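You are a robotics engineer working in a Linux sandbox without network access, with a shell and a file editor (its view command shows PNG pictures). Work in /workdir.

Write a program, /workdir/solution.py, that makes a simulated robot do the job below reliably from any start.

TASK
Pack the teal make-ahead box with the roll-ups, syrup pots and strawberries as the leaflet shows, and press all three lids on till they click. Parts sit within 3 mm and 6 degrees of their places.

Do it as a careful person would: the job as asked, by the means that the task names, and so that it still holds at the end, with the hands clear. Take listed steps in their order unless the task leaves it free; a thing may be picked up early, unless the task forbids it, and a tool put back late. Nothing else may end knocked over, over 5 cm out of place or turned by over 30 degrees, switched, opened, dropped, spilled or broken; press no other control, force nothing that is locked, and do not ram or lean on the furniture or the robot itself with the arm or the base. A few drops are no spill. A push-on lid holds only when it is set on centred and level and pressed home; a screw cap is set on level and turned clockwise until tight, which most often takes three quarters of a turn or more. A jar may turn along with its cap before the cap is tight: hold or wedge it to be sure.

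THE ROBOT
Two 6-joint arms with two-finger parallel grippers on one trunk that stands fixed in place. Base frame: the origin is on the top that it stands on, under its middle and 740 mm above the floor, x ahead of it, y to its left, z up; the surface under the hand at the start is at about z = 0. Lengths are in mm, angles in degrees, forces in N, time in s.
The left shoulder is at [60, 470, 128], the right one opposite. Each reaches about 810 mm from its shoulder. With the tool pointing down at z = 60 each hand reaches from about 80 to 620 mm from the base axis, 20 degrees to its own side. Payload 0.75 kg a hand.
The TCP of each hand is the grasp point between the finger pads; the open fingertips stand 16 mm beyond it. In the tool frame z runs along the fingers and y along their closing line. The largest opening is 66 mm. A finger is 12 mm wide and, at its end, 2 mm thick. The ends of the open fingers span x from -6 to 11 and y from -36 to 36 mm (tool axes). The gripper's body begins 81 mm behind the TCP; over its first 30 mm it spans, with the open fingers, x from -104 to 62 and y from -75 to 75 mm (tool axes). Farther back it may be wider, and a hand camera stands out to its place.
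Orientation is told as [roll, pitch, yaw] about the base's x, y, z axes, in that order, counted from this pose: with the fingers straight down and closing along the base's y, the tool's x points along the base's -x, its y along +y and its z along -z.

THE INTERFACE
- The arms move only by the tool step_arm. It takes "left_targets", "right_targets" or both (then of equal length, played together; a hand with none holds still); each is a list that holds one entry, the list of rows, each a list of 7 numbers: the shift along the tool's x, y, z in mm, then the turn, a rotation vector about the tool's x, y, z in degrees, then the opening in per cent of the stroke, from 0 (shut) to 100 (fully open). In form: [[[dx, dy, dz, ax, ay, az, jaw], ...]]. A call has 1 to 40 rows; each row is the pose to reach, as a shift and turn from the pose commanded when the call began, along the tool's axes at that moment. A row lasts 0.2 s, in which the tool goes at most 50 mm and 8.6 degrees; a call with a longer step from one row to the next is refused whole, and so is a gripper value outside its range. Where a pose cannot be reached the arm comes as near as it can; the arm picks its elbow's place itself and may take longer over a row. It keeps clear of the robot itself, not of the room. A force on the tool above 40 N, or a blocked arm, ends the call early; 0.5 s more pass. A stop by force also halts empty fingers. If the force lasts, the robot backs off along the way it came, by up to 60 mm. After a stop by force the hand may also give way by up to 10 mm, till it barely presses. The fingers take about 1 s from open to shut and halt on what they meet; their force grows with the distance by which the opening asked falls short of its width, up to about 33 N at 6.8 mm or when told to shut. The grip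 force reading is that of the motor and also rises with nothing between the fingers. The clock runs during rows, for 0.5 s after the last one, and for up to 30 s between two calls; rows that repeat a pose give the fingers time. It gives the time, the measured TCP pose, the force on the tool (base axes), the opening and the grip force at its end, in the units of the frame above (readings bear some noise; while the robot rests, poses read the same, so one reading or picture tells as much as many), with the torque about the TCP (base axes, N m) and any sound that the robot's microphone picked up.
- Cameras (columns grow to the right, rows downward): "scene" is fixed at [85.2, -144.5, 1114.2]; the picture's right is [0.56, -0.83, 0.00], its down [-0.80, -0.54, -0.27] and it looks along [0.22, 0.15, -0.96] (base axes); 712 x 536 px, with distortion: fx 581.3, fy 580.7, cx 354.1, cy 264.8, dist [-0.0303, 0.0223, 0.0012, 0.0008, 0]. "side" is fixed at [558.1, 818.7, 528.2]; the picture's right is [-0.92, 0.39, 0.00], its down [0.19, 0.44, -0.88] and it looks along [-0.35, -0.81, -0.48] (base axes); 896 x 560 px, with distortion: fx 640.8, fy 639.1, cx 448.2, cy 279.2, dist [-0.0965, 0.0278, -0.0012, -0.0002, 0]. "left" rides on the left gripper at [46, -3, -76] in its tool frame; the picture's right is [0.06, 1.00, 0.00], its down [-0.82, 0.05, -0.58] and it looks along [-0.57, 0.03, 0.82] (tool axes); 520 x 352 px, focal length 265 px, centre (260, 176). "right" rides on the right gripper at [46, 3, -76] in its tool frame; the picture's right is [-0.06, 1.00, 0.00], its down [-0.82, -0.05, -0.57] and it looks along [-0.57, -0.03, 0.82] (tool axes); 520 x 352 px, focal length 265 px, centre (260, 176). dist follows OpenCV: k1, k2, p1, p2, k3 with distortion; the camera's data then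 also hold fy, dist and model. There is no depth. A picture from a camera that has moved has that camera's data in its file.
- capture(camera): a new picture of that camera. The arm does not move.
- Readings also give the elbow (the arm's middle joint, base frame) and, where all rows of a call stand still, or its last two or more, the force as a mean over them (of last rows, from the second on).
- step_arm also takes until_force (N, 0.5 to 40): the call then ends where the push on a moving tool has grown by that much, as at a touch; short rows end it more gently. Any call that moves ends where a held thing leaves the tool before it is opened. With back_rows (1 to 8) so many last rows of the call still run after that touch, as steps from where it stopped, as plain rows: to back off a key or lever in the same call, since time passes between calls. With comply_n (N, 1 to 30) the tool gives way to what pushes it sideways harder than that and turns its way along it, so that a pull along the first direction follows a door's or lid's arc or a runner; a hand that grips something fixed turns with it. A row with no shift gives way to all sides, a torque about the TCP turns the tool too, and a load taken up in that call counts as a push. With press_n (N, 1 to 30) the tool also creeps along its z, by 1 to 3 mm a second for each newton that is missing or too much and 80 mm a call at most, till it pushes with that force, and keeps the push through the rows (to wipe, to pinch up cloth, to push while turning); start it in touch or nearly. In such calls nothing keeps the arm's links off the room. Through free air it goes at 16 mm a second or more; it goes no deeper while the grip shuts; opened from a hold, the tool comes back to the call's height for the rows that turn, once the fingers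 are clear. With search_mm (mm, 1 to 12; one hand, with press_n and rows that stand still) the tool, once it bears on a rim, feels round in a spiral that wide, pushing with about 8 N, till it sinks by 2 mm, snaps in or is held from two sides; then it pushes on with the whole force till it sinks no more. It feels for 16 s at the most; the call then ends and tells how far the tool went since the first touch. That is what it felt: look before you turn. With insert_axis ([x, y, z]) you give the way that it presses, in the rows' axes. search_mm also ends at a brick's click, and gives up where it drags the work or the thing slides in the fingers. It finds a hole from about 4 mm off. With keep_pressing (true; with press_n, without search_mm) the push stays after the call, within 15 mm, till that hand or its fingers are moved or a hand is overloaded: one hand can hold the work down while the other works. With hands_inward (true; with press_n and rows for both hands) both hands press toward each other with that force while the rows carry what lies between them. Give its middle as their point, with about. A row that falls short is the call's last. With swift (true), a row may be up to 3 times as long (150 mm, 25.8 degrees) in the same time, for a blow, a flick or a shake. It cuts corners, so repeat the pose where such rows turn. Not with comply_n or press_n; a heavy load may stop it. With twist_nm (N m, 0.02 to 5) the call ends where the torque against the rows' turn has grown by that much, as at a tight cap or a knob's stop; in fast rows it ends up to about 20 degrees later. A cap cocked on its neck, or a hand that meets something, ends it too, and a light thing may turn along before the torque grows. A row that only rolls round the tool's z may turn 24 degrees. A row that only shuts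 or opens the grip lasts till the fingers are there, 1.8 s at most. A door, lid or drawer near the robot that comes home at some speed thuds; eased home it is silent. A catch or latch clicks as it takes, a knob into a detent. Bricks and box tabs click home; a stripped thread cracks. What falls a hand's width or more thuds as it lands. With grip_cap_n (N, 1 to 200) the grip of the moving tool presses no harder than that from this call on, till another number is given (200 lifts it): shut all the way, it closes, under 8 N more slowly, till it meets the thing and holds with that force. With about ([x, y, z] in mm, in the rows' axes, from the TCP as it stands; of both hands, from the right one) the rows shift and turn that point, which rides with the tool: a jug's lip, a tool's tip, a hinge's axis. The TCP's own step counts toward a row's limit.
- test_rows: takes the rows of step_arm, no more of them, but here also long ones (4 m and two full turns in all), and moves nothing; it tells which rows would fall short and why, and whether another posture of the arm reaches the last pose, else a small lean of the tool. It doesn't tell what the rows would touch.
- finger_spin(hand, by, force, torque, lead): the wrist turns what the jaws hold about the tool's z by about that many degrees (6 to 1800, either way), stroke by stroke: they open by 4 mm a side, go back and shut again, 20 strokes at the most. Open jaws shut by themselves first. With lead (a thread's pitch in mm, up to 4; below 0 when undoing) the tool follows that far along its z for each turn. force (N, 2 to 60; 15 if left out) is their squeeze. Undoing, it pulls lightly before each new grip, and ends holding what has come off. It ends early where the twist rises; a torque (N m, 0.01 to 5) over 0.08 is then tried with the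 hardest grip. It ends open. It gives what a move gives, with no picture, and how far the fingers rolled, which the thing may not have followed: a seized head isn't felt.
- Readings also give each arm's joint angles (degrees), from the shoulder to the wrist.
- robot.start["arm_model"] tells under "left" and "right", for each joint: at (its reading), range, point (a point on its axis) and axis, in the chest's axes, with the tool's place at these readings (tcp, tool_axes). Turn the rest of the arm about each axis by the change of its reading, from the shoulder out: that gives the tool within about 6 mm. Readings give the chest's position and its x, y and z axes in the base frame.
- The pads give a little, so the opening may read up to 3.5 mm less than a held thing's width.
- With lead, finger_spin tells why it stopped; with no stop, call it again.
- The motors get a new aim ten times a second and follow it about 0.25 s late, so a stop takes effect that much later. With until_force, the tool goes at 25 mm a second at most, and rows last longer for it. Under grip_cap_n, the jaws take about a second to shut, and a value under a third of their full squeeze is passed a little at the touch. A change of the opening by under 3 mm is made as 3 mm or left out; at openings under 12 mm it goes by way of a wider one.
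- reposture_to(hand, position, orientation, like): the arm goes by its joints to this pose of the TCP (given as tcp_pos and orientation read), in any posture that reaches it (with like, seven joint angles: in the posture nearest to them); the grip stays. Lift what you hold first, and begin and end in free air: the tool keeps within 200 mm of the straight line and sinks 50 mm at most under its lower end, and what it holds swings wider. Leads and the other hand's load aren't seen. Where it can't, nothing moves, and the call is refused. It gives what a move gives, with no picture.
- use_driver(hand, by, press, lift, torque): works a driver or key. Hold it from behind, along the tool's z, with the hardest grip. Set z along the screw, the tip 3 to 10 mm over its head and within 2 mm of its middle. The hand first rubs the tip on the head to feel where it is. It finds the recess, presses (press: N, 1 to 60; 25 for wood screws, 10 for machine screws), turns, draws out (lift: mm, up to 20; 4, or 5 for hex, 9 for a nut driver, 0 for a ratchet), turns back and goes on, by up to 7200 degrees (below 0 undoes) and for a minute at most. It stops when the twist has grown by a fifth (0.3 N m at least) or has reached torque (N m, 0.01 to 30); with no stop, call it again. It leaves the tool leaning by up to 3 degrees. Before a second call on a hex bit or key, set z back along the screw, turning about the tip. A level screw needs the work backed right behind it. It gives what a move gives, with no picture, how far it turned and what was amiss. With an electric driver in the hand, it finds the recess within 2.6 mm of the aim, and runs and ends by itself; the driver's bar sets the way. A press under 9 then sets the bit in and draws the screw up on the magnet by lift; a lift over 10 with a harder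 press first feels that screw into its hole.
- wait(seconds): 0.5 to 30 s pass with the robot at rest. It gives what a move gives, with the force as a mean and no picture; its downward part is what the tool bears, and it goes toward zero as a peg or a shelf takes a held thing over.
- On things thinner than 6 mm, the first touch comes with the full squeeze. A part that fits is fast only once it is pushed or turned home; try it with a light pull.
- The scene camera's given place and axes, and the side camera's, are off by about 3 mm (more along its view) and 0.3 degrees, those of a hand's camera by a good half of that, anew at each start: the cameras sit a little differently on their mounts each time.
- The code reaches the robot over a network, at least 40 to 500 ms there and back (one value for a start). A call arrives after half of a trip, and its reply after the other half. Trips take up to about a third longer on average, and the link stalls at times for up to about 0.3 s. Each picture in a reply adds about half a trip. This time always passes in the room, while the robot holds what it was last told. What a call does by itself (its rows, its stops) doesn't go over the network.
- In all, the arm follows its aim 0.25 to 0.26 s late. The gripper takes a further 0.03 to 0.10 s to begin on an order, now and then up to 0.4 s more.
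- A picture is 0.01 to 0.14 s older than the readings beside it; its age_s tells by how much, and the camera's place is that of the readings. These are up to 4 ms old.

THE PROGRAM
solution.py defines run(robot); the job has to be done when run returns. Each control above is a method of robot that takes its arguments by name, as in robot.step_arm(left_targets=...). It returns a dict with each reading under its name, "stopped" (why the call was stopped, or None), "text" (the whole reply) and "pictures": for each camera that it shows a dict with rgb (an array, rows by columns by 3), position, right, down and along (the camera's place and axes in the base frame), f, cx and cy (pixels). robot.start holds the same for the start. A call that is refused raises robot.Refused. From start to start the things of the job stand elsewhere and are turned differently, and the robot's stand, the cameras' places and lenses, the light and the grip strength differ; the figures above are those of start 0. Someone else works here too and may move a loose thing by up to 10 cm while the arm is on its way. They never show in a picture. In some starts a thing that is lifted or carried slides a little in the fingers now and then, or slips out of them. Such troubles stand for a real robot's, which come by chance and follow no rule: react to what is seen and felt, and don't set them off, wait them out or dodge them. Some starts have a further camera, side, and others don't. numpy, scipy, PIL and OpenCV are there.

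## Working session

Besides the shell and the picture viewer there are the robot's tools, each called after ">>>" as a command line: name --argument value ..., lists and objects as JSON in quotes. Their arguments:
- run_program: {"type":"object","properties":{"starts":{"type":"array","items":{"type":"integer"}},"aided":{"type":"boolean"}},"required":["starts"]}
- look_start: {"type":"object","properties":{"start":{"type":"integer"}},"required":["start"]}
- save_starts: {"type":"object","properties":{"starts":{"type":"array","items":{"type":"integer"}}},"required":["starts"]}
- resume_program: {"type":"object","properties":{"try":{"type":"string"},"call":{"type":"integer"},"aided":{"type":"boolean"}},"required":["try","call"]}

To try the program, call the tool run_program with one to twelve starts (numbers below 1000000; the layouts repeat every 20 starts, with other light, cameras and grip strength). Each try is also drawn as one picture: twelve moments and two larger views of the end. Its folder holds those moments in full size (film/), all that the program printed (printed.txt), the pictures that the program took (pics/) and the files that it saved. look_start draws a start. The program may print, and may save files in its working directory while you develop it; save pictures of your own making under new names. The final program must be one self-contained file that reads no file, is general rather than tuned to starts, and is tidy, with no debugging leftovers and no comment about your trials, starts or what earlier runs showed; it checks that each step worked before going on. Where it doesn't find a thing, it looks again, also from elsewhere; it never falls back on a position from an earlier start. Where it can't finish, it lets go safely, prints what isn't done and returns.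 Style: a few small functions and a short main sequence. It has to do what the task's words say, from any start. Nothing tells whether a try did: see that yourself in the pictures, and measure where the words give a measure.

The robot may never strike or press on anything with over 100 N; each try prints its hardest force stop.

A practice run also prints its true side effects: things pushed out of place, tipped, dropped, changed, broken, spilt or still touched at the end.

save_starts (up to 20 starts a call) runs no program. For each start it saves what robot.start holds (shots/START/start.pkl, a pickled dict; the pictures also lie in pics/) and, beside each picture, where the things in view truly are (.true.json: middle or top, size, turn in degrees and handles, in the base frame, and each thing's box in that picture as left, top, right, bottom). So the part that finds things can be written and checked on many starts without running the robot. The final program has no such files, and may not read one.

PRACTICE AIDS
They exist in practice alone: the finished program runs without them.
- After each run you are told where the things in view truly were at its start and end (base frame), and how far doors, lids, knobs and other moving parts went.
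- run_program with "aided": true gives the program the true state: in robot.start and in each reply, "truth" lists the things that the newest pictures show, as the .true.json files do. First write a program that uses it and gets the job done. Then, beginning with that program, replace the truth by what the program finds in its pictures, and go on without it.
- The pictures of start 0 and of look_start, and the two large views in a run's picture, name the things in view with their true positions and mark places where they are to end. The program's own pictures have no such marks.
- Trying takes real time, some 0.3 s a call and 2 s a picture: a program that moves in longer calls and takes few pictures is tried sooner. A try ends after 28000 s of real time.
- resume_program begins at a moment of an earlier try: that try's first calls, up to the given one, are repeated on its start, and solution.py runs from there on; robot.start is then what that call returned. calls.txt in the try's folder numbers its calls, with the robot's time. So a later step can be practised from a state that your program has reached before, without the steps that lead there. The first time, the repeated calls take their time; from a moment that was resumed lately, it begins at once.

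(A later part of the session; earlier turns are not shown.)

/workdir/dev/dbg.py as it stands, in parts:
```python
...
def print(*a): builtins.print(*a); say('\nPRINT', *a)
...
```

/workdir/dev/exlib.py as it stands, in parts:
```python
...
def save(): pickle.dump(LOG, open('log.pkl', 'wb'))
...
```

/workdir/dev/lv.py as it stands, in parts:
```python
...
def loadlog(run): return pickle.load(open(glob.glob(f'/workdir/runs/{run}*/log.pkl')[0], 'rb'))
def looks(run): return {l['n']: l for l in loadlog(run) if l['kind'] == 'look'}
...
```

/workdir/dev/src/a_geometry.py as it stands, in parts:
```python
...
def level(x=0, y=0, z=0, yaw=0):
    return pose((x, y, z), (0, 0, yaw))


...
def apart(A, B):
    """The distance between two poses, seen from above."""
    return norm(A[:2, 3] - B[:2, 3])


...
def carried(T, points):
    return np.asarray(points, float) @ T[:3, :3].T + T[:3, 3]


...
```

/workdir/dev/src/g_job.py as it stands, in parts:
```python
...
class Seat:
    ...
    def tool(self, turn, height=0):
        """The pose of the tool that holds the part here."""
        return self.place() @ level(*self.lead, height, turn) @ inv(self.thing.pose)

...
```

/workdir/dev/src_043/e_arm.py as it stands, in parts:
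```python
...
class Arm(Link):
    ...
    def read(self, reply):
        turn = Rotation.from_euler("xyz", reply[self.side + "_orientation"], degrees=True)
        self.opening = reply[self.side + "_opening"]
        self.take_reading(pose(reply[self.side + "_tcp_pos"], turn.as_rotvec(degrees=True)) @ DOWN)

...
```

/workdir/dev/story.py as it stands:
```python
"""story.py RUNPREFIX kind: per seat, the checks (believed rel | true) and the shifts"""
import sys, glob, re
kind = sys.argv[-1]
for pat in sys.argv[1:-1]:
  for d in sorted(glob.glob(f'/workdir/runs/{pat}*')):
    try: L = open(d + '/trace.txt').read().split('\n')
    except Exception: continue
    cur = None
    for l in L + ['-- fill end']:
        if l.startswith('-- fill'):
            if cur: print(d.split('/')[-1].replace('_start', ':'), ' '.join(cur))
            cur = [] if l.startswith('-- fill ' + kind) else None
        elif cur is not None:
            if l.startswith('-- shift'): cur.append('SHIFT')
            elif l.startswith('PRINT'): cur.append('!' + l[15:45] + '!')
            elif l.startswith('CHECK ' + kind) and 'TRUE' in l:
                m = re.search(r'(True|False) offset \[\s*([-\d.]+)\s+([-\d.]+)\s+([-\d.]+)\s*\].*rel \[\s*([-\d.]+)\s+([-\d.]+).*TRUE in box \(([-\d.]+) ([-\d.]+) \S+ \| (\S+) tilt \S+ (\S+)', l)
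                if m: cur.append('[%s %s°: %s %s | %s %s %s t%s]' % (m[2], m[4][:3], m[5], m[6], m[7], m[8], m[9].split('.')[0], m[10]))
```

```bash
cd /workdir && grep -n "^-- fill\|CHECK roll\|^-- shift" runs/044_start106/trace.txt | cut -c1-200 | tail -22; n=$(grep -n "CHECK roll-up False" runs/044_start106/trace.txt | tail -4 | head -1 | cut -d: -f1); sed -n "$((n-12)),\$p" runs/044_start106/trace.txt | sed 's/ ERR([^)]*)//g' | cut -c1-250 | head -90
```

```text
293:-- fill roll-up
300:CHECK roll-up False offset [190.26   1.64   3.6 ] tries 0 rel [ 174.5 -246.8    1.6    0.     0.1    3.6]
332:CHECK roll-up True offset [1.23 1.24 0.35] tries 1 rel [ 0.3  0.7  1.1  0.  -0.2  0.3] TRUE in box (-55.5 -27.0 21.0 | -1.0 tilt 0.0) 4
333:-- fill roll-up
340:CHECK roll-up False offset [193.7    1.42   3.53] tries 0 rel [ 177.7 -250.4    1.4    0.     0.1    3.5]
372:CHECK roll-up True offset [1.32 0.16 0.45] tries 1 rel [ 0.4  0.7  0.1  0.  -0.1  0.4] TRUE in box (-53.6 23.9 21.0 | -1.0 tilt 0.0) 12
373:-- fill syrup pot
415:-- fill syrup pot
457:-- fill pot lid
504:-- fill pot lid
551:-- fill strawberry
592:-- fill strawberry
642:CHECK roll-up False offset [2.91 0.85 0.98] tries 1 rel [ 2.1 -3.1  0.3 -0.3  0.7  0.7] TRUE in box (-55.9 64.0 21.0 | -1.0 tilt 0.0) 13
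643:-- fill roll-up
651:CHECK roll-up False offset [2.34 1.01 0.66] tries 1 rel [ 1.5 -2.6  0.5 -0.3  0.6  0.2] TRUE in box (-55.9 64.0 21.0 | -1.0 tilt 0.0) 13
652:-- shift roll-up left
674:CHECK roll-up False offset [2.37 0.32 0.15] tries 2 rel [-1.7 -3.9  0.2  0.1  0.1  0.1] TRUE in box (-49.9 64.9 21.0 | -1.0 tilt 0.0) 39
675:-- shift roll-up left
690:-- fill rack
699:-- shift rack left
729:CHECK roll-up True offset [1.17 1.38 0.22] tries 3 rel [ 0.6 -2.7  1.2  0.   0.2 -0.1] TRUE in box (-53.9 63.0 21.0 | -1.0 tilt 0.0) 38
730:-- fill box lid
LOOK 103 #268 left 0.6s: box <0.79/0.73/2 0.79/0.73/2>; rack <0.94/0.82/0 0.94/0.82/0>; roll-up; pot lid; long divider; short divider; roll-up <0.65/0.65/1 0.63/0.63/0>
  #269 t=466 l (155.3 73.6 95.4 | 89.9 tilt 11.0) o65.4 F[-1.2, 2.8, 1.0] g0.1    miss [ 0.8 -1.  -0.3]
LOOK 104 #270 left 0.5s: box <0.90/0.80/2 0.90/0.80/1>; rack <0.83/0.76/1 0.84/0.76/0>; long divider; short divider; roll-up <0.66/0.66/1 0.66/0.66/0>
LOOK 105 #271 right 0.6s: box <0.95/0.89/1 0.96/0.89/1>; roll-up; roll-up NO <0.32/0.32/4>; strawberry; long divider; short divider; rack <0.86/0.74/0 0.87/0.75/0>
CHECK roll-up True offset [1.23 1.24 0.35] tries 1 rel [ 0.3  0.7  1.1  0.  -0.2  0.3] TRUE in box (-55.5 -27.0 21.0 | -1.0 tilt 0.0) 4
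-- fill roll-up
-- approach roll-up left
  #272 t=470 r (293.8 -139.1 210.6 | -70.2 tilt 32.0) o65.4 F[-2.5, -1.8, -0.3] g0.0    miss [-0.5 -0.2 -1. ]
  #273 t=474 l (491.6 268.8 135.2 | 93.8 tilt 11.1) o65.4 F[-3.0, 1.7, -0.5] g0.1    miss [-0.5  3.2 -0.3]
LOOK 106 #274 left 0.2s: strawberry; roll-up <0.97/0.97/1 0.97/0.97/0>
  #275 t=476 l (484.0 241.0 96.1 | 93.2 tilt 10.9) o65.4 F[1.0, -0.9, 1.2] g0.0    miss [-1.8 -2.2  0.4]
LOOK 107 #276 left 0.1s: roll-up <0.96/0.95/1 0.97/0.97/0>
CHECK roll-up False offset [193.7    1.42   3.53] tries 0 rel [ 177.7 -250.4    1.4    0.     0.1    3.5]
-- grasp roll-up left
  #277 t=479 l (483.0 241.0 91.3 | 93.5 tilt 11.3) o40.5 F[-0.5, 0.0, -0.6] g0.1   
  #278 t=481 l (477.7 242.7 55.5 | 93.5 tilt 11.1) o40.5 F[0.8, -0.1, 0.9] g0.0 {'until_force': 15}   miss [-0.3 -0.   0. ]
LOOK 108 #279 left 0.1s: roll-up <0.96/0.96/1 0.96/0.96/0>
  #280 t=484 l (473.7 230.0 32.4 | 93.3 tilt 11.2) o40.5 F[0.6, 0.5, 0.1] g0.1 {'until_force': 15}   miss [-0.7  0.6 -0.2]
  #281 t=487 l (473.1 229.4 30.4 | 93.6 tilt 11.2) o21.0 F[0.1, -0.3, 1.2] g13.7 {'grip_cap_n': 1.5}  
  #282 t=489 l (472.4 228.1 56.1 | 93.7 tilt 11.6) o18.4 F[0.6, -1.7, -1.5] g3.4    miss [-0.7 -1.4  0.6]
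LOOK 109 #283 left 0.1s: roll-up <0.98/0.98/4 0.98/0.98/2> d[ 0.2  0.2 -0.9 -0.  -1.6 -0.2]
-- insert roll-up left
-- carry roll-up left
  #284 t=492 l (471.9 228.5 123.1 | 93.9 tilt 12.0) o18.9 F[0.1, 0.6, -1.9] g4.0    miss [-0.4  0.2 -0.3]
  #285 t=497 l (222.5 50.7 121.6 | 90.1 tilt 11.3) o18.9 F[1.3, -3.1, -1.0] g4.5    miss [-0.5 -1.6 -0.6]
LOOK 110 #286 left 0.4s: box <0.95/0.93/1 0.95/0.93/0>; rack <0.99/0.90/0 0.99/0.90/0>; roll-up NO <0.12/0.12/0>; pot lid; short divider; roll-up <0.91/0.91/1 0.88/0.88/0>
LOOK 111 #287 right 0.7s: box <0.93/0.85/1 0.93/0.86/0>; rack <0.79/0.71/0 0.79/0.72/0>; roll-up ?? <0.39/0.39/0>; strawberry; long divider; short divider; syrup pot ?? <0.42/0.40/0>; roll-up <0.59/0.59/1 0.62/0.62/1>
  #288 t=503 l (222.8 52.5 52.8 | 89.9 tilt 11.1) o18.9 F[1.3, -0.7, 0.9] g3.7    miss [-0.2  0.1  0.3]
  #289 t=504 l (223.1 52.3 43.2 | 90.0 tilt 11.0) o18.9 F[-0.7, -1.0, 1.0] g4.2    miss [ 0.  -0.2  0.6]
LOOK 112 #290 left 0.4s: box <0.63/0.69/0 0.72/0.76/0>; rack <0.98/0.89/2 0.98/0.89/0>; roll-up ?? <0.43/0.43/0>; roll-up; long divider; roll-up <0.85/0.85/0 0.83/0.83/0>
LOOK 113 #291 right 0.6s: box <0.91/0.85/0 0.91/0.85/0>; rack <0.43/0.58/0 0.65/0.63/0>; roll-up NO <0.33/0.33/0>; long divider; short divider; roll-up <0.78/0.76/0 0.78/0.76/0>
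  #292 t=507 l (222.8 52.0 40.6 | 90.0 tilt 11.1) o18.9 F[0.8, -0.5, 1.5] g4.6    miss [-0.3 -0.4  0.2] OFF [ 1.2 11.2  0.1]
  #293 t=508 l (222.8 51.9 32.6 | 90.0 tilt 11.0) o18.9 F[0.0, -0.4, 0.3] g3.2    miss [-0.2 -0.5  0.2]
LOOK 114 #294 left 0.4s: box <0.59/0.63/0 0.62/0.63/0>; rack <0.78/0.81/0 0.77/0.81/0>; roll-up; roll-up ?? <0.35/0.35/1>; roll-up; long divider; roll-up <0.72/0.72/0 0.73/0.73/0>
LOOK 115 #295 right 0.6s: box <0.95/0.86/0 0.95/0.86/0>; rack <0.21/0.61/0 0.53/0.64/0>; roll-up; roll-up ?? <0.37/0.37/0>; long divider; short divider; syrup pot NO <0.34/0.40/0>; roll-up <0.78/0.78/0 0.78/0.78/0> OFF [0.8 3.5 0.2]
-- let_go roll-up rack left
  #296 t=512 l (222.8 52.5 31.7 | 90.0 tilt 11.1) o29.8 F[-0.1, -0.2, 0.7] g0.1   
  #297 t=514 l (236.9 54.6 95.8 | 89.9 tilt 10.9) o29.9 F[-0.3, -0.4, -1.8] g0.0    miss [1.6 0.7 0. ]
-- approach roll-up left
  #298 t=517 l (256.5 98.2 134.5 | 89.8 tilt 16.9) o65.9 F[2.1, -2.3, -0.8] g0.0    miss [1.2 1.9 0.9]
LOOK 116 #299 left 0.6s: box <0.88/0.76/6 0.85/0.75/1>; rack <0.87/0.78/0 0.86/0.78/0>; roll-up; roll-up; roll-up NO <0.20/0.22/1>; long divider; short divider; roll-up ?? <0.39/0.40/1 0.40/0.41/0>
  #300 t=520 l (243.1 72.9 95.3 | 89.7 tilt 17.1) o65.9 F[0.8, -0.1, 1.1] g0.0    miss [-0.4 -1.2 -0. ]
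LOOK 117 #301 left 0.5s: box <0.95/0.81/3 0.93/0.82/0>; rack <0.87/0.76/1 0.87/0.76/0>; roll-up; roll-up NO <0.21/0.22/7>; long divider; short divider; roll-up ?? <0.45/0.46/1 0.48/0.48/2>
LOOK 118 #302 right 0.5s: box <0.94/0.88/1 0.94/0.88/1>; rack <0.59/0.59/0 0.56/0.58/0>; roll-up; roll-up NO <0.27/0.27/0>; strawberry; long divider; short divider; syrup pot ?? <0.35/0.41/0>; roll-up <0.57/0.57/0 0.58/0.58/0>
CHECK roll-up True offset [1.32 0.16 0.45] tries 1 rel [ 0.4  0.7  0.1  0.  -0.1  0.4] TRUE in box (-53.6 23.9 21.0 | -1.0 tilt 0.0) 12
-- fill syrup pot
-- approach syrup pot left
  #303 t=525 r (313.6 -275.3 210.2 | -69.9 tilt 32.0) o65.4 F[2.0, 1.2, 0.5] g0.1    miss [-2.1  1.9 -1.4]
  #304 t=528 l (263.0 380.7 132.5 | 90.0 tilt 11.9) o65.9 F[2.6, -0.8, 0.4] g0.1    miss [ 1.3 -0.2  0.8]
LOOK 119 #305 left 0.4s: box; box lid; rack; strawberry; long divider; short divider; syrup pot <0.98/0.86/0 0.98/0.86/0>
  #306 t=530 l (261.6 337.8 95.9 | 90.0 tilt 11.8) o65.9 F[0.9, 0.1, 0.9] g0.1    miss [-0.1  0.3 -0.4]
LOOK 120 #307 left 0.4s: box; box lid; rack ?? <0.37/0.39/0>; strawberry; long divider; short divider; syrup pot <1.00/0.91/1 1.00/0.91/1>
CHECK syrup pot False offset [410.82   0.42   0.05] tries 0 rel [-410.3   20.1    0.4   -0.    -0.    89.8]
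-- grasp syrup pot left
  #308 t=532 l (261.1 337.3 95.2 | 90.0 tilt 12.0) o58.9 F[0.6, -0.1, 0.9] g0.0   
  #309 t=535 l (262.0 330.4 59.0 | 90.4 tilt 12.1) o58.9 F[0.0, -0.3, 1.8] g0.1 {'until_force': 15}   miss [ 0.3  0.8 -0.1]
LOOK 121 #310 left 0.3s: box; strawberry; long divider; syrup pot <0.99/0.90/0 0.99/0.90/0>
  #311 t=537 l (261.8 326.8 43.7 | 90.2 tilt 12.0) o58.9 F[0.0, 0.1, 1.4] g0.1 {'until_force': 15}   miss [ 0.1  0.5 -0. ]
  #312 t=540 l (259.8 326.2 42.2 | 89.6 tilt 12.1) o41.1 F[0.7, 1.1, 1.0] g8.9 {'grip_cap_n': 8}  
  #313 t=542 l (257.9 326.4 65.9 | 89.3 tilt 12.3) o41.1 F[0.0, -1.0, -2.6] g7.9    miss [-1.9  0.2 -1.4]
LOOK 122 #314 left 0.3s: box; strawberry; long divider; syrup pot <0.98/0.88/0 0.98/0.88/0>
-- insert syrup pot left
-- carry syrup pot left
  #315 t=545 l (256.4 327.0 137.1 | 88.9 tilt 12.4) o41.1 F[0.6, 0.4, -2.6] g8.6    miss [-1.2  0.7 -0.8]
  #316 t=552 l (240.2 -83.5 136.7 | 104.9 tilt 11.8) o41.1 F[-2.3, 5.5, -2.3] g8.3    miss [-3.1  0.8 -0.8]
LOOK 123 #317 left 0.3s: box <0.90/0.81/0 0.92/0.83/0>; box lid; pot lid; pot lid; short divider; syrup pot <0.97/0.88/0 0.97/0.88/0>
LOOK 124 #318 right 0.5s: box <0.97/0.89/1 0.97/0.88/0>; roll-up NO <0.34/0.34/0>; long divider; short divider; syrup pot NO <0.28/0.32/0>; syrup pot <0.62/0.62/1 0.71/0.67/0>
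  #319 t=557 l (243.7 -86.0 66.5 | 105.4 tilt 12.3) o41.1 F[0.3, -0.9, 1.6] g8.4    miss [ 0.4 -1.8  4. ]
  #320 t=558 l (245.1 -85.0 55.2 | 105.0 tilt 12.0) o41.1 F[0.3, -0.9, 0.7] g8.3    miss [ 1.8 -0.7  2.7]
LOOK 125 #321 left 0.4s: box <0.61/0.60/2 0.56/0.69/1>; box lid; pot lid; pot lid; short divider; syrup pot <0.97/0.89/0 0.98/0.90/0>
LOOK 126 #322 right 0.5s: box <0.94/0.87/0 0.94/0.87/0>; rack; long divider; short divider; syrup pot NO <0.29/0.35/0>; syrup pot <0.72/0.71/0 0.70/0.72/0>
  #323 t=562 l (243.4 -85.3 52.2 | 104.8 tilt 11.9) o41.1 F[0.9, -0.5, 1.5] g8.0    miss [ 0.1 -1.1  1.8] OFF [ 1.2 10.5  0.2]
  #324 t=563 l (243.2 -85.0 43.9 | 104.8 tilt 11.8) o41.1 F[0.1, 0.7, 0.6] g8.1    miss [-0.2 -0.8  1. ]
LOOK 127 #325 left 0.3s: box <0.41/0.65/2 0.41/0.65/1>; box lid; pot lid; short divider; syrup pot <0.98/0.90/0 0.98/0.90/0>
LOOK 128 #326 right 0.4s: box <0.95/0.87/0 0.94/0.87/0>; long divider; short divider; syrup pot ?? <0.35/0.37/0>; syrup pot <0.98/0.83/0 0.99/0.84/0> OFF [1.  2.2 0.1]
  #327 t=566 l (244.0 -84.9 42.0 | 105.1 tilt 12.0) o41.1 F[-0.2, -2.0, 8.1] g8.2    miss [ 0.6 -1.3  1.2] OFF [1.7 0.4 0.4]
-- let_go syrup pot box left
  #328 t=569 l (244.5 -85.0 42.2 | 104.9 tilt 12.1) o51.0 F[0.4, 1.0, -0.4] g0.2   
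  #329 t=571 l (241.3 -72.5 96.6 | 104.8 tilt 12.2) o51.0 F[0.3, -0.4, -2.3] g0.1    miss [0.1 1.4 0.3]
-- approach syrup pot right
  #330 t=576 l (318.7 112.5 212.6 | 69.6 tilt 32.3) o65.9 F[1.7, -2.8, 0.3] g0.1    miss [2.2 1.3 1. ]
  #331 t=579 r (245.3 -114.7 138.6 | -89.5 tilt 0.2) o65.4 F[-1.7, -2.7, -0.6] g0.1    miss [0.8 1.2 0.2]
LOOK 129 #332 right 0.5s: box <0.93/0.87/2 0.93/0.87/1>; roll-up ?? <0.47/0.47/0>; roll-up NO <0.23/0.23/2>; strawberry; long divider; short divider; syrup pot <0.90/0.89/2 0.93/0.90/0> d[-0.8  1.3  0.2 -0.1 -0.2 -0. ]
  #333 t=581 r (242.7 -78.9 97.5 | -89.8 tilt 0.1) o65.4 F[-0.9, -2.6, -0.5] g0.0    miss [-0.9  1.3  1.5]
LOOK 130 #334 right 0.5s: box <0.91/0.86/2 0.93/0.85/1>; roll-up ?? <0.47/0.47/0>; roll-up NO <0.22/0.22/1>; strawberry; long divider; short divider; syrup pot <0.97/0.96/1 0.96/0.95/0>
LOOK 131 #335 left 0.5s: box <0.85/0.72/1 0.85/0.70/0>; long divider; short divider; syrup pot
CHECK syrup pot True offset [0.71 0.36 0.23] tries 1 rel [  0.6   0.4   0.3   0.2  -0.2 105.1] TRUE in box (83.8 46.5 4.5 | -43.0 tilt 0.0) 0
-- fill syrup pot
-- approach syrup pot left
  #336 t=587 r (220.4 -278.4 210.1 | -70.0 tilt 31.9) o65.4 F[1.8, 2.6, 0.1] g0.0    miss [-1.8 -1.4 -1.5]
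```

```bash
cd /workdir && sed -n '632,730p' runs/044_start106/trace.txt | sed 's/ ERR([^)]*)//g' | cut -c1-330
```

```text
  #507 t=903 r (144.1 -30.9 95.1 | -89.2 tilt 0.3) o65.9 F[-0.9, -1.5, -0.5] g0.1    miss [-0.4 -1.7 -0.9]
LOOK 195 #508 right 0.5s: box <0.89/0.87/5 0.88/0.87/2>; rack; roll-up; roll-up; roll-up; pot lid; pot lid; strawberry; long divider; short divider; strawberry <0.99/0.99/1 0.97/0.97/0>
LOOK 196 #509 left 0.5s: box <0.86/0.80/2 0.89/0.83/0>; rack; roll-up; roll-up ?? <0.43/0.43/1>; roll-up; roll-up ?? <0.46/0.46/1>; pot lid; pot lid; strawberry; strawberry; long divider; short divider
CHECK strawberry True offset [0.7  0.66 0.75] tries 1 rel [ 0.7 -0.2  0.7  0.1  0.   0.8] TRUE in box (36.2 -46.6 4.3 | 89.0 tilt 0.0) 0
  #510 t=910 r (251.8 -487.8 251.3 | -129.8 tilt 0.3) o65.9 F[0.6, -0.1, -1.5] g0.1    miss [1.8 2.2 1.3]
  #511 t=913 l (180.3 42.3 178.1 | 105.4 tilt 3.1) o65.9 F[-1.0, 2.8, -1.1] g0.0    miss [-2.6 -0.1  0.2]
LOOK 197 #512 left 0.8s: box <0.73/0.67/5 0.73/0.67/2>; rack <0.85/0.83/1 0.89/0.86/0>; roll-up <0.61/0.61/2 0.69/0.69/2>; roll-up <0.51/0.51/4 0.54/0.54/1>; roll-up <0.78/0.78/3 0.87/0.87/0>; roll-up <0.53/0.53/7 0.60/0.60/1>; strawberry <0.89/0.89/1 0.89/0.89/1>; box lid; pot lid; pot lid; long divider; short divider; strawber
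  #513 t=918 l (249.9 489.8 249.8 | 129.8 tilt 0.3) o65.9 F[2.2, 0.9, 1.0] g0.1    miss [-0.1 -0.2 -0.2]
  #514 t=923 r (180.2 -34.9 180.9 | -105.2 tilt 3.1) o65.9 F[-1.2, -2.6, 0.5] g0.0    miss [-2.2 -0.   2.7]
LOOK 198 #515 right 0.7s: box <0.79/0.72/4 0.80/0.75/1>; rack <0.75/0.74/3 0.77/0.73/1>; roll-up <0.79/0.78/1 0.81/0.80/0>; roll-up <0.54/0.55/1 0.56/0.57/0>; roll-up <0.69/0.69/1 0.74/0.74/0>; roll-up <0.59/0.59/6 0.73/0.73/1> d[ 1.7 -1.5  0.  -0.  -0.   1.1]; strawberry <0.91/0.91/2 0.92/0.92/0>; pot lid; pot lid; long divider
CHECK roll-up False offset [2.91 0.85 0.98] tries 1 rel [ 2.1 -3.1  0.3 -0.3  0.7  0.7] TRUE in box (-55.9 64.0 21.0 | -1.0 tilt 0.0) 13
-- fill roll-up
-- approach roll-up left
  #516 t=928 r (329.6 -135.8 211.3 | -70.2 tilt 32.1) o65.9 F[2.3, 1.6, 0.6] g0.0    miss [ 2.  -0.6 -0.3]
  #517 t=932 l (221.7 101.1 132.6 | 90.8 tilt 17.2) o65.9 F[-1.0, 2.3, -0.3] g0.0    miss [-1.2 -0.5 -1.8]
LOOK 199 #518 left 0.6s: box <0.69/0.68/3 0.73/0.70/1>; rack <0.86/0.74/1 0.87/0.75/0>; box lid; roll-up ?? <0.43/0.42/1>; roll-up ?? <0.45/0.46/4>; roll-up; pot lid; pot lid; strawberry; long divider; short divider; roll-up <0.63/0.64/1 0.64/0.64/0>
  #519 t=934 l (235.8 80.1 95.2 | 90.9 tilt 17.0) o65.9 F[-1.4, 2.7, -0.6] g0.1    miss [ 0.9  0.3 -0.1]
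LOOK 200 #520 left 0.6s: box <0.75/0.73/3 0.76/0.73/2>; rack <0.76/0.65/2 0.75/0.68/1>; box lid; roll-up; roll-up; roll-up ?? <0.41/0.41/0>; pot lid; pot lid; strawberry; long divider; short divider; roll-up <0.57/0.56/3 0.56/0.55/0>
LOOK 201 #521 right 0.6s: box <0.93/0.85/3 0.96/0.87/1>; roll-up; roll-up; roll-up ?? <0.50/0.50/0>; pot lid; pot lid; strawberry; strawberry; long divider; short divider; rack <0.80/0.69/0 0.83/0.68/0>
CHECK roll-up False offset [2.34 1.01 0.66] tries 1 rel [ 1.5 -2.6  0.5 -0.3  0.6  0.2] TRUE in box (-55.9 64.0 21.0 | -1.0 tilt 0.0) 13
-- shift roll-up left
-- grasp roll-up left
  #522 t=940 l (236.8 78.4 95.9 | 90.5 tilt 17.1) o30.1 F[-1.0, 0.2, 1.2] g0.2   
  #523 t=942 l (248.8 79.2 55.3 | 90.4 tilt 16.8) o30.1 F[0.1, -0.1, 1.2] g0.1 {'until_force': 15}   miss [ 0.5 -0.3  0.8]
LOOK 202 #524 left 0.3s: box; rack; roll-up NO <0.28/0.28/0>; roll-up ?? <0.41/0.44/4>; pot lid; strawberry; long divider; syrup pot; roll-up ?? <0.43/0.44/2 0.56/0.56/0>
  #525 t=945 l (253.9 65.8 36.5 | 90.0 tilt 16.9) o30.1 F[-1.2, 2.4, 1.1] g0.2 {'until_force': 15}   miss [-0.  -0.7  0.5]
  #526 t=947 l (255.0 64.8 37.0 | 89.8 tilt 17.0) o20.6 F[-1.1, 2.5, 0.5] g7.2 {'grip_cap_n': 1.5}  
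  #527 t=949 l (253.8 64.1 40.7 | 90.2 tilt 16.9) o20.8 F[-1.0, 2.9, 0.7] g4.4    miss [2.7 1.  1. ]
LOOK 203 #528 left 0.4s: box <0.81/0.82/1 0.81/0.83/0>; rack ?? <0.39/0.44/1 0.57/0.60/0>; roll-up ?? <0.41/0.41/0>; pot lid; long divider; roll-up ?? <0.49/0.49/6 0.59/0.59/9 0.55/0.55/4>
LOOK 204 #529 right 0.6s: box <0.94/0.85/1 0.93/0.85/0>; rack ?? <0.41/0.38/0 0.41/0.64/0>; roll-up; roll-up ?? <0.46/0.46/0>; roll-up NO <0.33/0.33/0>; pot lid; pot lid; strawberry; strawberry; long divider; short divider; roll-up <0.66/0.66/1 0.66/0.66/0>
  #530 t=952 l (253.5 63.7 40.5 | 89.3 tilt 16.9) o20.8 F[-0.6, 1.9, -0.3] g3.8    miss [1.9 0.8 0.7]
  #531 t=954 l (252.7 63.6 40.1 | 89.4 tilt 16.9) o20.8 F[-0.2, 3.1, 0.0] g3.9    miss [1.1 0.7 0.3]
  #532 t=955 l (252.2 63.1 40.3 | 89.6 tilt 17.0) o20.8 F[-0.3, 1.4, 0.8] g3.8    miss [0.6 0.2 0.5]
-- let_go roll-up rack left
  #533 t=956 l (251.8 63.1 40.3 | 89.6 tilt 17.0) o34.7 F[-0.2, 2.3, 0.1] g0.1   
  #534 t=959 l (233.1 63.0 94.7 | 89.6 tilt 16.9) o34.7 F[0.4, -0.5, -2.0] g0.1    miss [-1.9 -0.1 -0.6]
-- approach roll-up left
  #535 t=962 l (220.6 82.1 133.5 | 89.8 tilt 16.8) o65.8 F[0.7, -3.8, -0.6] g0.1    miss [-0.9  0.1 -0.1]
LOOK 205 #536 left 0.6s: box <0.73/0.69/2 0.73/0.70/2>; rack <0.88/0.74/6 0.86/0.73/1> d[-1.  -2.2  0.  -0.  -0.  -0.8]; box lid; roll-up; roll-up ?? <0.46/0.47/7>; roll-up; pot lid; pot lid; strawberry; long divider; short divider; roll-up <0.71/0.70/8 0.70/0.69/1> d[-1.3 -2.6  0.4  0.   0.1  0. ]
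  #537 t=964 l (235.6 55.9 94.8 | 88.9 tilt 17.2) o65.8 F[-0.4, 2.6, -0.3] g0.0    miss [-1.8 -0.9 -0.5]
LOOK 206 #538 left 0.6s: box <0.79/0.74/1 0.78/0.72/0>; rack <0.90/0.84/0 0.90/0.85/0>; box lid; roll-up; roll-up ?? <0.46/0.46/11>; roll-up ?? <0.38/0.38/0>; pot lid; pot lid; strawberry; long divider; short divider; roll-up <0.69/0.69/1 0.72/0.72/2>
LOOK 207 #539 right 0.6s: box <0.92/0.87/1 0.95/0.88/0>; roll-up; roll-up; roll-up ?? <0.39/0.39/1>; pot lid; pot lid; strawberry; strawberry; long divider; short divider; rack <0.77/0.68/0 0.78/0.68/0>
CHECK roll-up False offset [2.37 0.32 0.15] tries 2 rel [-1.7 -3.9  0.2  0.1  0.1  0.1] TRUE in box (-49.9 64.9 21.0 | -1.0 tilt 0.0) 39
-- shift roll-up left
-- grasp roll-up left
  #540 t=969 l (236.5 54.4 94.9 | 88.6 tilt 17.3) o28.8 F[-1.1, 0.6, 0.0] g0.2   
  #541 t=972 l (251.6 56.9 54.8 | 89.0 tilt 17.3) o28.8 F[0.5, -1.2, 1.1] g0.1 {'until_force': 15}   miss [0.6 0.4 0.8]
LOOK 208 #542 left 0.3s: box; rack; roll-up NO <0.13/0.13/0>; roll-up NO <0.31/0.31/5>; pot lid; strawberry; long divider; roll-up <0.61/0.61/2 0.57/0.56/1>
  #543 t=975 l (255.9 43.3 36.5 | 89.4 tilt 17.1) o28.8 F[-1.6, 3.1, -0.6] g0.0 {'until_force': 15}   miss [-0.4 -0.1  1. ]
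  #544 t=977 l (256.2 42.3 36.5 | 89.3 tilt 17.2) o22.1 F[-0.5, 2.1, 1.0] g2.0 {'grip_cap_n': 1.5}  
  #545 t=978 l (251.1 45.1 39.8 | 89.0 tilt 17.0) o22.1 F[1.7, -3.3, -0.8] g1.9    miss [-0.9 -0.1 -0.2]
LOOK 209 #546 left 0.4s: box <0.63/0.63/0 0.80/0.80/0>; rack <0.66/0.78/1 0.30/0.85/0>; roll-up NO <0.30/0.30/2>; pot lid; strawberry; long divider; roll-up <0.59/0.59/14 0.62/0.62/8> d[-0.1  0.1  1.8 -0.1  0.4  0.4]
LOOK 210 #547 right 0.5s: box <0.89/0.85/1 0.89/0.85/0>; rack ?? <->; roll-up; roll-up ?? <0.48/0.48/0>; roll-up ?? <0.42/0.42/0>; pot lid; pot lid; strawberry; strawberry; long divider; short divider; roll-up <0.57/0.57/2 0.62/0.62/1>
  #548 t=981 l (251.7 45.6 37.3 | 89.0 tilt 16.7) o22.1 F[-1.0, 3.5, 0.2] g2.5    miss [-0.8  0.6 -0.2]
-- let_go roll-up rack left
  #549 t=982 l (252.0 45.1 37.3 | 89.0 tilt 16.7) o29.1 F[-0.5, 3.1, 0.3] g0.0   
  #550 t=985 l (234.6 44.1 95.3 | 89.0 tilt 16.6) o29.1 F[1.1, -0.2, -1.9] g0.0    miss [ 0.  -0.3 -0. ]
CHECK rack False offset [2.89 1.13 1.46] tries 1 rel [  0.1   2.6   0.8  -0.    0.4 178.5] TRUE in box (-53.0 2.9 4.0 | -1.0 tilt 0.0) 0
-- fill rack
-- approach rack left
  #551 t=987 r (265.0 -136.9 211.1 | -70.1 tilt 32.3) o65.9 F[2.0, 1.8, 0.6] g0.2    miss [ 0.8 -0.9 -0.5]
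  #552 t=989 l (193.0 90.4 146.8 | 88.8 tilt 0.2) o65.9 F[2.1, -3.7, 1.5] g0.0    miss [-1.4  0.3  0.7]
LOOK 211 #553 left 0.7s: box <0.67/0.67/2 0.68/0.68/1>; roll-up d[-1.4 -0.5  0.  -0.   0.   0.8]; roll-up ?? <0.49/0.50/5>; roll-up; roll-up ?? <0.43/0.43/1>; pot lid; pot lid; strawberry; strawberry; long divider; short divider; rack <0.89/0.76/2 0.91/0.77/0>
  #554 t=991 l (193.8 55.5 97.2 | 89.5 tilt 0.2) o65.9 F[-0.6, 2.5, 0.5] g0.1    miss [0.1 1.6 1.2]
LOOK 212 #555 left 0.6s: box <0.77/0.67/1 0.78/0.70/0>; roll-up; roll-up ?? <0.49/0.49/7>; roll-up; roll-up d[-1.  -2.8  0.5 -0.   0.1 -0.3]; pot lid; pot lid; strawberry; strawberry; long divider; short divider; rack <0.86/0.81/0 0.86/0.81/0>
LOOK 213 #556 right 0.5s: box <0.91/0.84/2 0.93/0.85/0>; rack; roll-up; roll-up ?? <0.49/0.49/0>; roll-up; pot lid; pot lid; strawberry; strawberry; long divider; short divider
CHECK rack False offset [3.31 1.17 0.67] tries 1 rel [  1.4   2.9   0.8   0.    0.4 179.3] TRUE in box (-53.0 2.9 4.0 | -1.0 tilt 0.0) 0
-- shift rack left
-- grasp rack left
  #557 t=997 l (194.2 52.9 97.3 | 90.0 tilt 0.4) o18.2 F[-0.2, 2.8, 0.3] g0.0   
  #558 t=1000 l (193.2 52.4 66.3 | 90.1 tilt 0.1) o18.2 F[-0.5, -0.7, 1.4] g0.1 {'until_force': 15}   miss [-0.6 -1.4  0.2]
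LOOK 214 #559 left 0.4s: box; roll-up; roll-up; pot lid; long divider; short divider; rack <0.83/0.83/1 0.85/0.84/0>
  #560 t=1002 l (194.8 53.2 42.5 | 89.7 tilt 0.2) o18.2 F[0.9, 0.5, 1.2] g0.0 {'until_force': 15}   miss [ 1.1 -0.5 -1.1]
  #561 t=1004 l (194.7 53.6 41.9 | 89.7 tilt 0.1) o3.0 F[-0.1, 0.7, 5.1] g33.2 {'grip_cap_n': 200}  
  #562 t=1006 l (194.1 55.6 42.1 | 90.3 tilt 0.1) o3.0 F[1.7, -3.5, -2.5] g32.9    miss [ 3.2  0.7 -2.5]
LOOK 215 #563 left 0.3s: box ?? <->; long divider; short divider; rack <1.00/0.84/0 1.00/0.85/0>
LOOK 216 #564 right 0.6s: box <0.85/0.81/2 0.88/0.82/1>; roll-up; roll-up ?? <0.39/0.39/0>; roll-up; pot lid; pot lid; strawberry; strawberry; long divider; short divider; rack <0.47/0.51/0 0.52/0.54/0>
  #565 t=1008 l (192.6 55.4 42.0 | 90.2 tilt 0.4) o3.2 F[1.8, -4.1, -1.2] g32.7    miss [ 1.2  0.2 -2.1]
  #566 t=1010 l (192.0 56.4 42.0 | 90.6 tilt 0.3) o3.2 F[0.7, -0.9, -3.3] g33.0    miss [ 0.7  1.2 -2. ]
  #567 t=1011 l (191.1 55.8 43.6 | 90.1 tilt 0.6) o3.0 F[-0.3, 0.8, -4.1] g33.1    miss [-0.2  0.6 -0.5]
-- let_go rack box left
  #568 t=1012 l (191.5 54.7 45.6 | 90.1 tilt 0.7) o19.0 F[0.3, -0.8, -1.5] g0.0   
  #569 t=1014 l (191.4 54.4 96.9 | 90.0 tilt 0.7) o19.0 F[0.3, -0.3, -2.4] g0.0    miss [ 0.5 -0.4  0.9]
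-- approach rack left
  #570 t=1016 l (192.3 87.9 146.2 | 90.2 tilt 0.3) o65.6 F[0.5, -3.0, 0.9] g0.1    miss [ 0.8 -1.7  0.9]
LOOK 217 #571 left 0.7s: box <0.69/0.67/2 0.70/0.68/2>; box lid; roll-up; roll-up ?? <0.47/0.48/3>; roll-up; pot lid; pot lid; strawberry; strawberry; long divider; short divider; rack <0.88/0.80/7 0.87/0.81/7>
  #572 t=1019 l (191.6 54.8 95.7 | 90.4 tilt 0.3) o65.6 F[-0.2, 3.2, -0.2] g0.1    miss [ 0.9 -1.1 -0.3]
LOOK 218 #573 left 0.5s: box <0.80/0.71/1 0.80/0.70/0>; roll-up; roll-up ?? <0.48/0.48/4>; roll-up; roll-up ?? <0.44/0.44/5>; pot lid; pot lid; strawberry; strawberry; long divider; short divider; rack <0.93/0.84/1 0.93/0.85/0>
LOOK 219 #574 right 0.5s: box <0.88/0.83/1 0.91/0.83/0>; rack; roll-up; roll-up ?? <0.44/0.44/0>; roll-up; pot lid; pot lid; strawberry; strawberry; long divider; short divider
CHECK rack True offset [0.43 1.66 0.43] tries 2 rel [ -0.5  -0.2   0.9  -0.3   0.6 179.6] TRUE in box (-54.0 -0.1 4.0 | -1.0 tilt 0.0) 0
-- approach roll-up left
  #575 t=1023 r (328.0 -138.1 211.2 | -69.9 tilt 32.0) o65.9 F[-2.0, -2.2, -0.6] g0.1    miss [-0.1 -2.4 -0.3]
  #576 t=1025 l (220.8 100.9 136.3 | 89.8 tilt 17.0) o65.6 F[0.6, -2.7, 0.0] g0.1    miss [0.8 0.6 1.3]
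LOOK 220 #577 left 0.6s: box <0.65/0.67/3 0.68/0.67/1>; rack <0.87/0.79/1 0.85/0.78/0>; box lid; roll-up; roll-up ?? <0.45/0.46/6>; roll-up; pot lid; pot lid; strawberry; long divider; short divider; roll-up <0.54/0.54/3 0.69/0.69/1> d[-0.7 -3.4 -0.   0.   0.  -0.2]
  #578 t=1027 l (234.9 77.9 96.1 | 90.1 tilt 17.1) o65.6 F[0.0, 3.1, 0.1] g0.1    miss [-0.7  0.2  0.8]
LOOK 221 #579 left 0.6s: box <0.77/0.74/2 0.78/0.75/1>; rack <0.83/0.75/2 0.87/0.77/0>; box lid; roll-up; roll-up; roll-up NO <0.32/0.32/0>; pot lid; pot lid; strawberry; long divider; short divider; roll-up <0.69/0.68/0 0.69/0.68/0>
LOOK 222 #580 right 0.6s: box <0.96/0.88/1 0.96/0.88/0>; roll-up; roll-up; roll-up; roll-up NO <0.24/0.24/1>; pot lid; pot lid; strawberry; strawberry; long divider; short divider; rack <0.81/0.69/0 0.80/0.68/0>
CHECK roll-up True offset [1.17 1.38 0.22] tries 3 rel [ 0.6 -2.7  1.2  0.   0.2 -0.1] TRUE in box (-53.9 63.0 21.0 | -1.0 tilt 0.0) 38
-- fill box lid
```

```bash
cd /workdir && cat dev/final.py | cut -c1-260; python3 dev/story.py 037 038 039 040 041 042 043 044 roll-up | grep -v "^[^ ]* \[[^]]*\]$" | cut -c1-250; grep -l "broken" runs/0[34]*/*.txt 2>/dev/null | head; ls runs/044_start106
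```

```text
"""final.py RUNPREFIX...: true and believed misses of the loose parts in the box's frame, just before the box lid is fetched"""
import sys; a=sys.argv[1:]; sys.argv=['x']; exec(open('/workdir/dev/lv.py').read().split("if __name__")[0])
import re
G={'rack':('roll-up rack',[(-54.3,0)]),'roll-up':('french toast roll-up',[(-54.3,y) for y in (64.15,-64.15,26.1,-26.1)]),'syrup pot':('syrup pot',[(82.8,47),(82.8,-47)]),'strawberry':('garnish strawberry',[(36.1,47),(36.1,-47)]),
   'long divider':('long divider',[(8,0)]),'short divider':('short divider',[(60.7,0)])}
R={}
for pat in a:
  for f in sorted(glob.glob(f'/workdir/runs/{pat}*/log.pkl')):
    run=f.split('/')[-2]; tr=open(f.replace('log.pkl','trace.txt')).read()
    if '-- fill box lid' not in tr: continue
    n=int(re.findall(r'LOOK (\d+)',tr[:tr.index('-- fill box lid')])[-1]); L=looks(run); line=''
    for k,(name,gs) in G.items():
        for g in gs:
            P=[]
            for m in range(n-4 if k=='strawberry' else n-25,n+12):
                T=L[m]['truth'] if m in L else None
                b=[t for t in T or [] if t['name']=='make-ahead box']
                if b:
                    B=inv(level(*b[0]['centre'],b[0]['yaw'])); P+=[p[:2]-g for t in T if t['name']==name for p in [carried(B,t['centre'])] if norm(p[:2]-g)<8]
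            th=L[n]['things']; B=inv([t for t in th if t[0]=='box'][0][1]); q=[p[:2]-g for t in th if t[0]==k for p in [(B@t[1])[:3,3]] if norm(p[:2]-g)<8]
            if P and q:
                R.setdefault((k,g),[]).append([*np.mean(P,0),*q[0]])
                if k in('rack','roll-up','strawberry'): line+=' %s(%.1f %.1f|%.1f %.1f)'%(k[0:2],*np.mean(P,0),*q[0])
    print(run[:3]+run[9:],line)
for k,v in R.items():
    v=np.array(v); e=norm(v[:,:2],axis=1); print(k,len(v),'true',v[:,:2].mean(0),v[:,:2].std(0),'believed',v[:,2:].mean(0),v[:,2:].std(0),'diff sd',(v[:,:2]-v[:,2:]).std(0),'max %.1f'%e.max())
037:72 !the roll-up has left the finge! [1.62 0.6°: 1.4 2.6 | -55.0 26.0 180 t15] SHIFT !the fingers have missed the ro! !the roll-up is not where it wa! [1.53 0.5°: -1.3 2.6 | -55.0 24.0 180 t15]
037:77 [1.63 0.2°: -1.6 -1.1 | -53.0 28.0 180 t11] SHIFT [0.34 0.2°: 0.3 0. | -55.0 28.0 180 t13]
037:78 [1.79 0.0°: 1.8 -0.6 | -54.0 66.0 0 t11] SHIFT [0.69 0.1°: 0.6 -1. | -53.0 67.0 0 t13]
039:83 [2.05 0.1°: -1.4 -1.1 | -52.5 27.9 179 t11] SHIFT [0.87 0.3°: -0.1 -0.6 | -53.5 27.9 180 t13]
039:85 !the fingers have missed the ro! !the fingers have missed the ro! !the roll-up has tipped in the ! [214.66 0.4°: 200. -257. | -249.0 285.0 179 t12] !the fingers have missed the ro! [214.18 1.3°: 199.7 -255. | -249.0 285.0 179 t12] !the fingers
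039:86 [2.15 0.4°: 1.7 -1.1 | -56.0 65.0 0 t13] SHIFT
039:91 [2.17 0.2°: 2. 1.7 | -53.0 -65.0 0 t12] SHIFT
039:94 [2.05 0.1°: 1.7 0.9 | -57.0 25.0 1 t6] SHIFT [0.95 0.2°: -0.6 -0.5 | -54.0 26.0 1 t13]
042:85 !the roll-up has tipped in the ! [183.09 0.2°: 174.2 -180.5 | -245.0 118.0 -1 t38] !the roll-up has tipped in the ! [183.2 0.1°: 174.4 -179.2 | -246.0 117.0 -1 t38] !the roll-up has tipped in the ! [183.36 0.2°: 174.7 -178.1 | -246.0 115.0 -1 
043:100 !the roll-up has tipped in the ! [196.88 0.1°: 178.4 -272.7 | -215.8 300.8 -1 t13] [9.61 3.4°: 8.9 -1.5 | -62.5 29.1 175 t14] SHIFT [0.82 0.5°: -0.1 -0.7 | -53.5 27.9 179 t11]
043:101 [2.53 0.1°: 1.5 0.6 | -57.0 63.0 0 t8] SHIFT [3.03 1.1°: -1.9 -2.1 | -52.0 65.0 -1 t18] SHIFT
043:102 [2.28 0.1°: 1.5 1.1 | -57.0 -65.0 0 t13] SHIFT [0.71 0.1°: -0. 0.5 | -55.0 -64.0 0 t13]
043:104 [2.57 0.2°: -2.2 -0.9 | -52.0 27.0 180 t10] SHIFT [1.02 0.3°: 0.4 -0.8 | -55.0 27.0 180 t13]
043:105 !the roll-up is not between the! [0.36 0.4°: -0.1 0.8 | -53.4 25.1 -179 t8]
043:85 !the roll-up is not between the! [1.5 0.3°: -0.7 -0.8 | -53.0 26.0 180 t8]
043:98 [3.46 0.9°: 2.6 -3.3 | -55.0 64.0 0 t13] SHIFT
044:106 [2.34 0.6°: 1.5 -2.6 | -55.9 64.0 -1 t13] SHIFT [2.37 0.1°: -1.7 -3.9 | -49.9 64.9 -1 t39] SHIFT
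044:107 [2.13 0.0°: 1. 0.9 | -57.0 -65.0 0 t9] SHIFT [1.86 0.2°: 0.7 1.4 | -56.0 -66.0 0 t8]
044:109 [2.01 0.1°: 1.2 1.1 | -56.0 25.0 0 t10] SHIFT [1.27 0.2°: -0.6 1.1 | -54.0 25.0 0 t12]
044:110 [2.55 1.0°: -2.4 -1.8 | -51.0 65.0 0 t13] SHIFT !the roll-up has tipped in the !
044:114 [2.38 0.8°: 1.6 -2.5 | -57.0 66.0 0 t10] SHIFT
044:115 [2.21 0.3°: -1.1 -0.9 | -54.0 27.0 179 t11] SHIFT [1.47 0.5°: -0.4 0.2 | -54.0 26.0 180 t13]
044:117 [2.19 0.4°: 1.4 1.1 | -55.9 -65.0 0 t12] SHIFT [1.03 0.2°: 0.3 0.5 | -54.9 -65.0 0 t13]
044:97 [2.18 0.0°: 1.3 0.3 | -56.1 63.0 0 t5] SHIFT [2.26 0.1°: -1.4 -0.6 | -53.1 65.1 1 t13] SHIFT
calls.txt
film
film.png
log.pkl
pics
printed.txt
solution.py
trace.txt
```

```bash
cd /workdir && cat > dev/rollx.py <<'E'
"""rollx.py RUNS: roll's miss along the tool's x: believed at release, believed at the check, and true"""
import sys; a=sys.argv[1:]; sys.argv=['x']; exec(open('/workdir/dev/lv.py').read().split("if __name__")[0])
import re
rows=[]
for pat in a:
  for f in sorted(glob.glob(f'/workdir/runs/{pat}*/log.pkl')):
    run=f.split('/')[-2]; tr=open(f.replace('log.pkl','trace.txt')).read(); log=loadlog(run); L={l['n']:l for l in log if l['kind']=='look'}
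    for seg in tr.split('-- fill ')[1:]:
        if not seg.startswith('roll-up') or '-- insert' not in seg or '-- let_go' not in seg: continue
        seg=seg[seg.index('-- insert'):]; pre,post=seg.split('-- let_go',1)
        if 'PRINT' in pre or 'CHECK' not in post or 'PRINT' in post.split('CHECK')[0]: continue
        side=pre.split()[3]; n0=int(re.findall(r'LOOK (\d+)',pre)[-1]); n1=int(re.findall(r'LOOK (\d+)',post.split('CHECK')[0])[-1])
        def rel(l,near=None):
            B=inv([t for t in l['things'] if t[0]=='box'][0][1]); R=[(B@t[1],t[2]) for t in l['things'] if t[0]=='roll-up']
            T=next(T for T,s in R if s) if near is None else min((T for T,s in R),key=lambda T:apart(T,near))
            return T,(B@[t for t in l['things'] if t[0]=='rack'][0][1])[0,3],B
        T0,r0,B=rel(L[n0]); T1,r1,_=rel(L[n1],T0); tool=B@L[n0]['arms'][side][0]; s=np.sign(tool[0,0])
        def tru(l):
            b=[t for t in l['truth'] or [] if t['name']=='make-ahead box']
            if not b: return np.nan
            B=inv(level(*b[0]['centre'],b[0]['yaw'])); P=[carried(B,t['centre']) for t in l['truth'] if t['name']=='french toast roll-up']
            return min(P,key=lambda p:norm(p[:2]-T0[:2,3]))[0]+54.3
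        i=next(k for k,l in enumerate(log) if l is L[n0]); j=next(k for k in range(i,len(log)) if log[k]['kind']=='move' and log[k]['r'][side+'_opening']>L[n0]['arms'][side][1]+4)
        mv=[l for l in log[i:j+1] if l['kind']=='move']; P0=L[n0]['arms'][side][0]
        last=mv[-2]['pose'] if len(mv)>1 else P0
        d1=(B@last)[0,3]-(B@P0)[0,3]; d2=(B@mv[-1]['pose'])[0,3]-(B@last)[0,3]
        tilt=np.degrees(np.arcsin(T0[2,0]))*np.sign(T0[0,0])*s
        rows.append([round(T0[1,3]/26.1),side=='left',s,s*(T0[0,3]+54.3),s*d1,s*d2,s*(T1[0,3]+54.3),s*tru(L[n0]),s*tru(L[n1]),s*(r1+54.3),tilt,T0[2,3]-20.5-0])
R=np.array(rows,float); np.save('/workdir/w/rollx.npy',R)
print('seat left s | believed before, settle, open, believed after, true before, true after, rack, tilt, z')
for key in sorted({tuple(r[:3]) for r in R}):
    m=(R[:,:3]==key).all(1); print(np.array(key).astype(int),m.sum(),np.nanmean(R[m,3:],0),np.nanstd(R[m,3:],0))
print('all',np.nanmean(R[:,3:],0),np.nanstd(R[:,3:],0))
pred=R[:,3]+R[:,4]; print('predicted at release',pred.mean(),pred.std(),'after-pred',(R[:,6]-pred).mean(),(R[:,6]-pred).std())
print(np.corrcoef(np.c_[R[:,6]-pred,R[:,5],R[:,10],R[:,11]].T)[0])
E
python3 dev/rollx.py 043 044 039
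```

```text
seat left s | believed before, settle, open, believed after, true before, true after, rack, tilt, z
[-2  1 -1] 35 [ 0.32  0.08 -0.01  0.89  0.73  0.7   0.85  0.15  2.89] [0.98 0.77 0.62 0.86 0.91 1.01 0.87 0.21 0.75]
[-1  1 -1] 35 [ 0.29 -0.04  0.38  0.32 -0.06 -0.    0.62  0.16  3.27] [0.77 0.65 0.56 0.61 0.91 0.86 0.76 0.19 0.73]
[ 1  1 -1] 33 [ 0.25 -0.02  0.3   0.3   0.03 -0.03  0.56  0.15  3.07] [1.05 1.1  0.58 0.97 1.39 1.14 0.9  0.15 0.61]
[ 2  1 -1] 29 [0.08 0.14 0.17 0.52 0.14 0.32 0.82 0.04 3.01] [0.85 0.39 0.69 1.03 1.12 1.24 0.84 0.23 0.78]
[ 3  1 -1] 6 [-0.09  0.21 -0.18  0.06 -0.13 -0.31  1.11  0.03  2.83] [0.87 1.36 0.2  1.29 1.05 1.51 0.61 0.21 0.6 ]
all [0.23 0.04 0.19 0.49 0.2  0.22 0.73 0.12 3.05] [0.93 0.81 0.62 0.93 1.14 1.13 0.85 0.2  0.73]
predicted at release 0.2719003982312652 0.6785755745512289 after-pred 0.21841865794180512 0.714814140336933
[ 1.    0.4  -0.2   0.17]
```

```bash
cd /workdir && cat > dev/rolly.py <<'E'
import sys; a=sys.argv[1:]; sys.argv=['x']; exec(open('/workdir/dev/lv.py').read().split("if __name__")[0])
for run in a:
    L=looks(run); last=None; out=[]
    for n,l in L.items():
        b=[t for t in l['things'] if t[0]=='box']
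        if not b: continue
        B=inv(b[0][1]); R=[((B@t[1])[:3,3],t[3]) for t in l['things'] if t[0]=='roll-up' and not t[2] and norm((B@t[1])[:2,3]-(-54.3,64.15))<8]
        if R and R[0][1]:
            p=R[0][0]
            if last is None or abs(p-last).max()>0.2: out.append('%d%s:%.1f/%.1f'%(n,l['name'][0],p[1]-64.15,p[2]-24.8+4.3)); last=p
    print(run,' '.join(out))
E
python3 dev/rolly.py 044_start106 044_start110 044_start117 044_start109 044_start113 044_start97
```

```text
044_start106 90l:2.5/0.6 91l:2.7/0.7 97l:2.6/-0.4 103l:2.2/-0.6 104l:2.3/-0.8 112l:2.5/-1.1 131l:1.9/-0.8 150l:1.8/-0.5 157l:1.7/-0.3 183l:1.6/-0.0 197l:1.7/0.2 198r:3.1/0.2 199l:2.8/0.2 200l:2.7/0.3 205l:5.0/0.3 206l:5.2/0.1 208l:5.0/-0.1 212l:3.8/0.4 213r:3.2/1.2 214l:3.1/0.6 215l:2.3/0.3 216r:1.5/0.9 217l:-0.5/0.7 219r:-0.6/1.1 220l:2.8/1.2 221l:2.9/1.1
044_start110 89l:2.8/0.6 91r:2.4/1.2 116r:0.6/0.5 121l:1.4/1.1 123l:1.2/1.4 126r:0.8/1.5 127l:1.2/1.5 128l:1.1/1.6 174l:1.1/1.4 207l:1.2/1.2 228l:1.9/16.4 229l:4.2/-2.1 230l:5.2/-2.4 231l:4.7/-1.3 232r:3.7/1.4
044_start117 108l:3.3/0.5 115l:3.2/-0.0 119l:2.9/-0.1 121l:2.8/-0.2 130l:3.2/-0.5 197l:3.2/-0.6
044_start109 90l:2.0/0.9 91l:2.2/1.0 97l:2.0/1.2 99l:1.8/1.2 102r:1.4/1.2 104l:1.5/1.2 110l:1.2/1.3 116l:1.0/1.4 117l:1.0/1.4 123l:1.0/1.4 158l:1.3/1.3 189r:1.3/1.2 204r:2.9/1.2
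044_start113 107l:2.4/0.6 109r:2.1/1.4 115r:1.8/1.6 117r:1.6/1.7 119r:1.1/1.8 120l:1.5/1.8 127l:1.2/1.9 133l:1.4/2.0 134l:1.3/2.0 147r:1.0/2.1 220r:2.8/2.1 226l:2.3/2.1
044_start97 102r:0.1/0.2 103l:-0.1/0.6 107l:2.4/-0.1 108r:2.2/0.2 114r:1.6/-0.1 115l:2.1/0.4 116l:-2.0/3.5 118l:0.2/0.6 123r:0.5/0.9 133r:0.1/1.0 229r:2.5/0.9
```

```bash
cd /workdir && python3 dev/lv.py 044_start106 89,90,91,198 2 3 crop=130,40,260,200 >/dev/null; cp w/s.png w/s1.png;  python3 dev/lv.py 044_start106 89,90,91,198 2 1.6 >/dev/null
```

```text
(no output)
```

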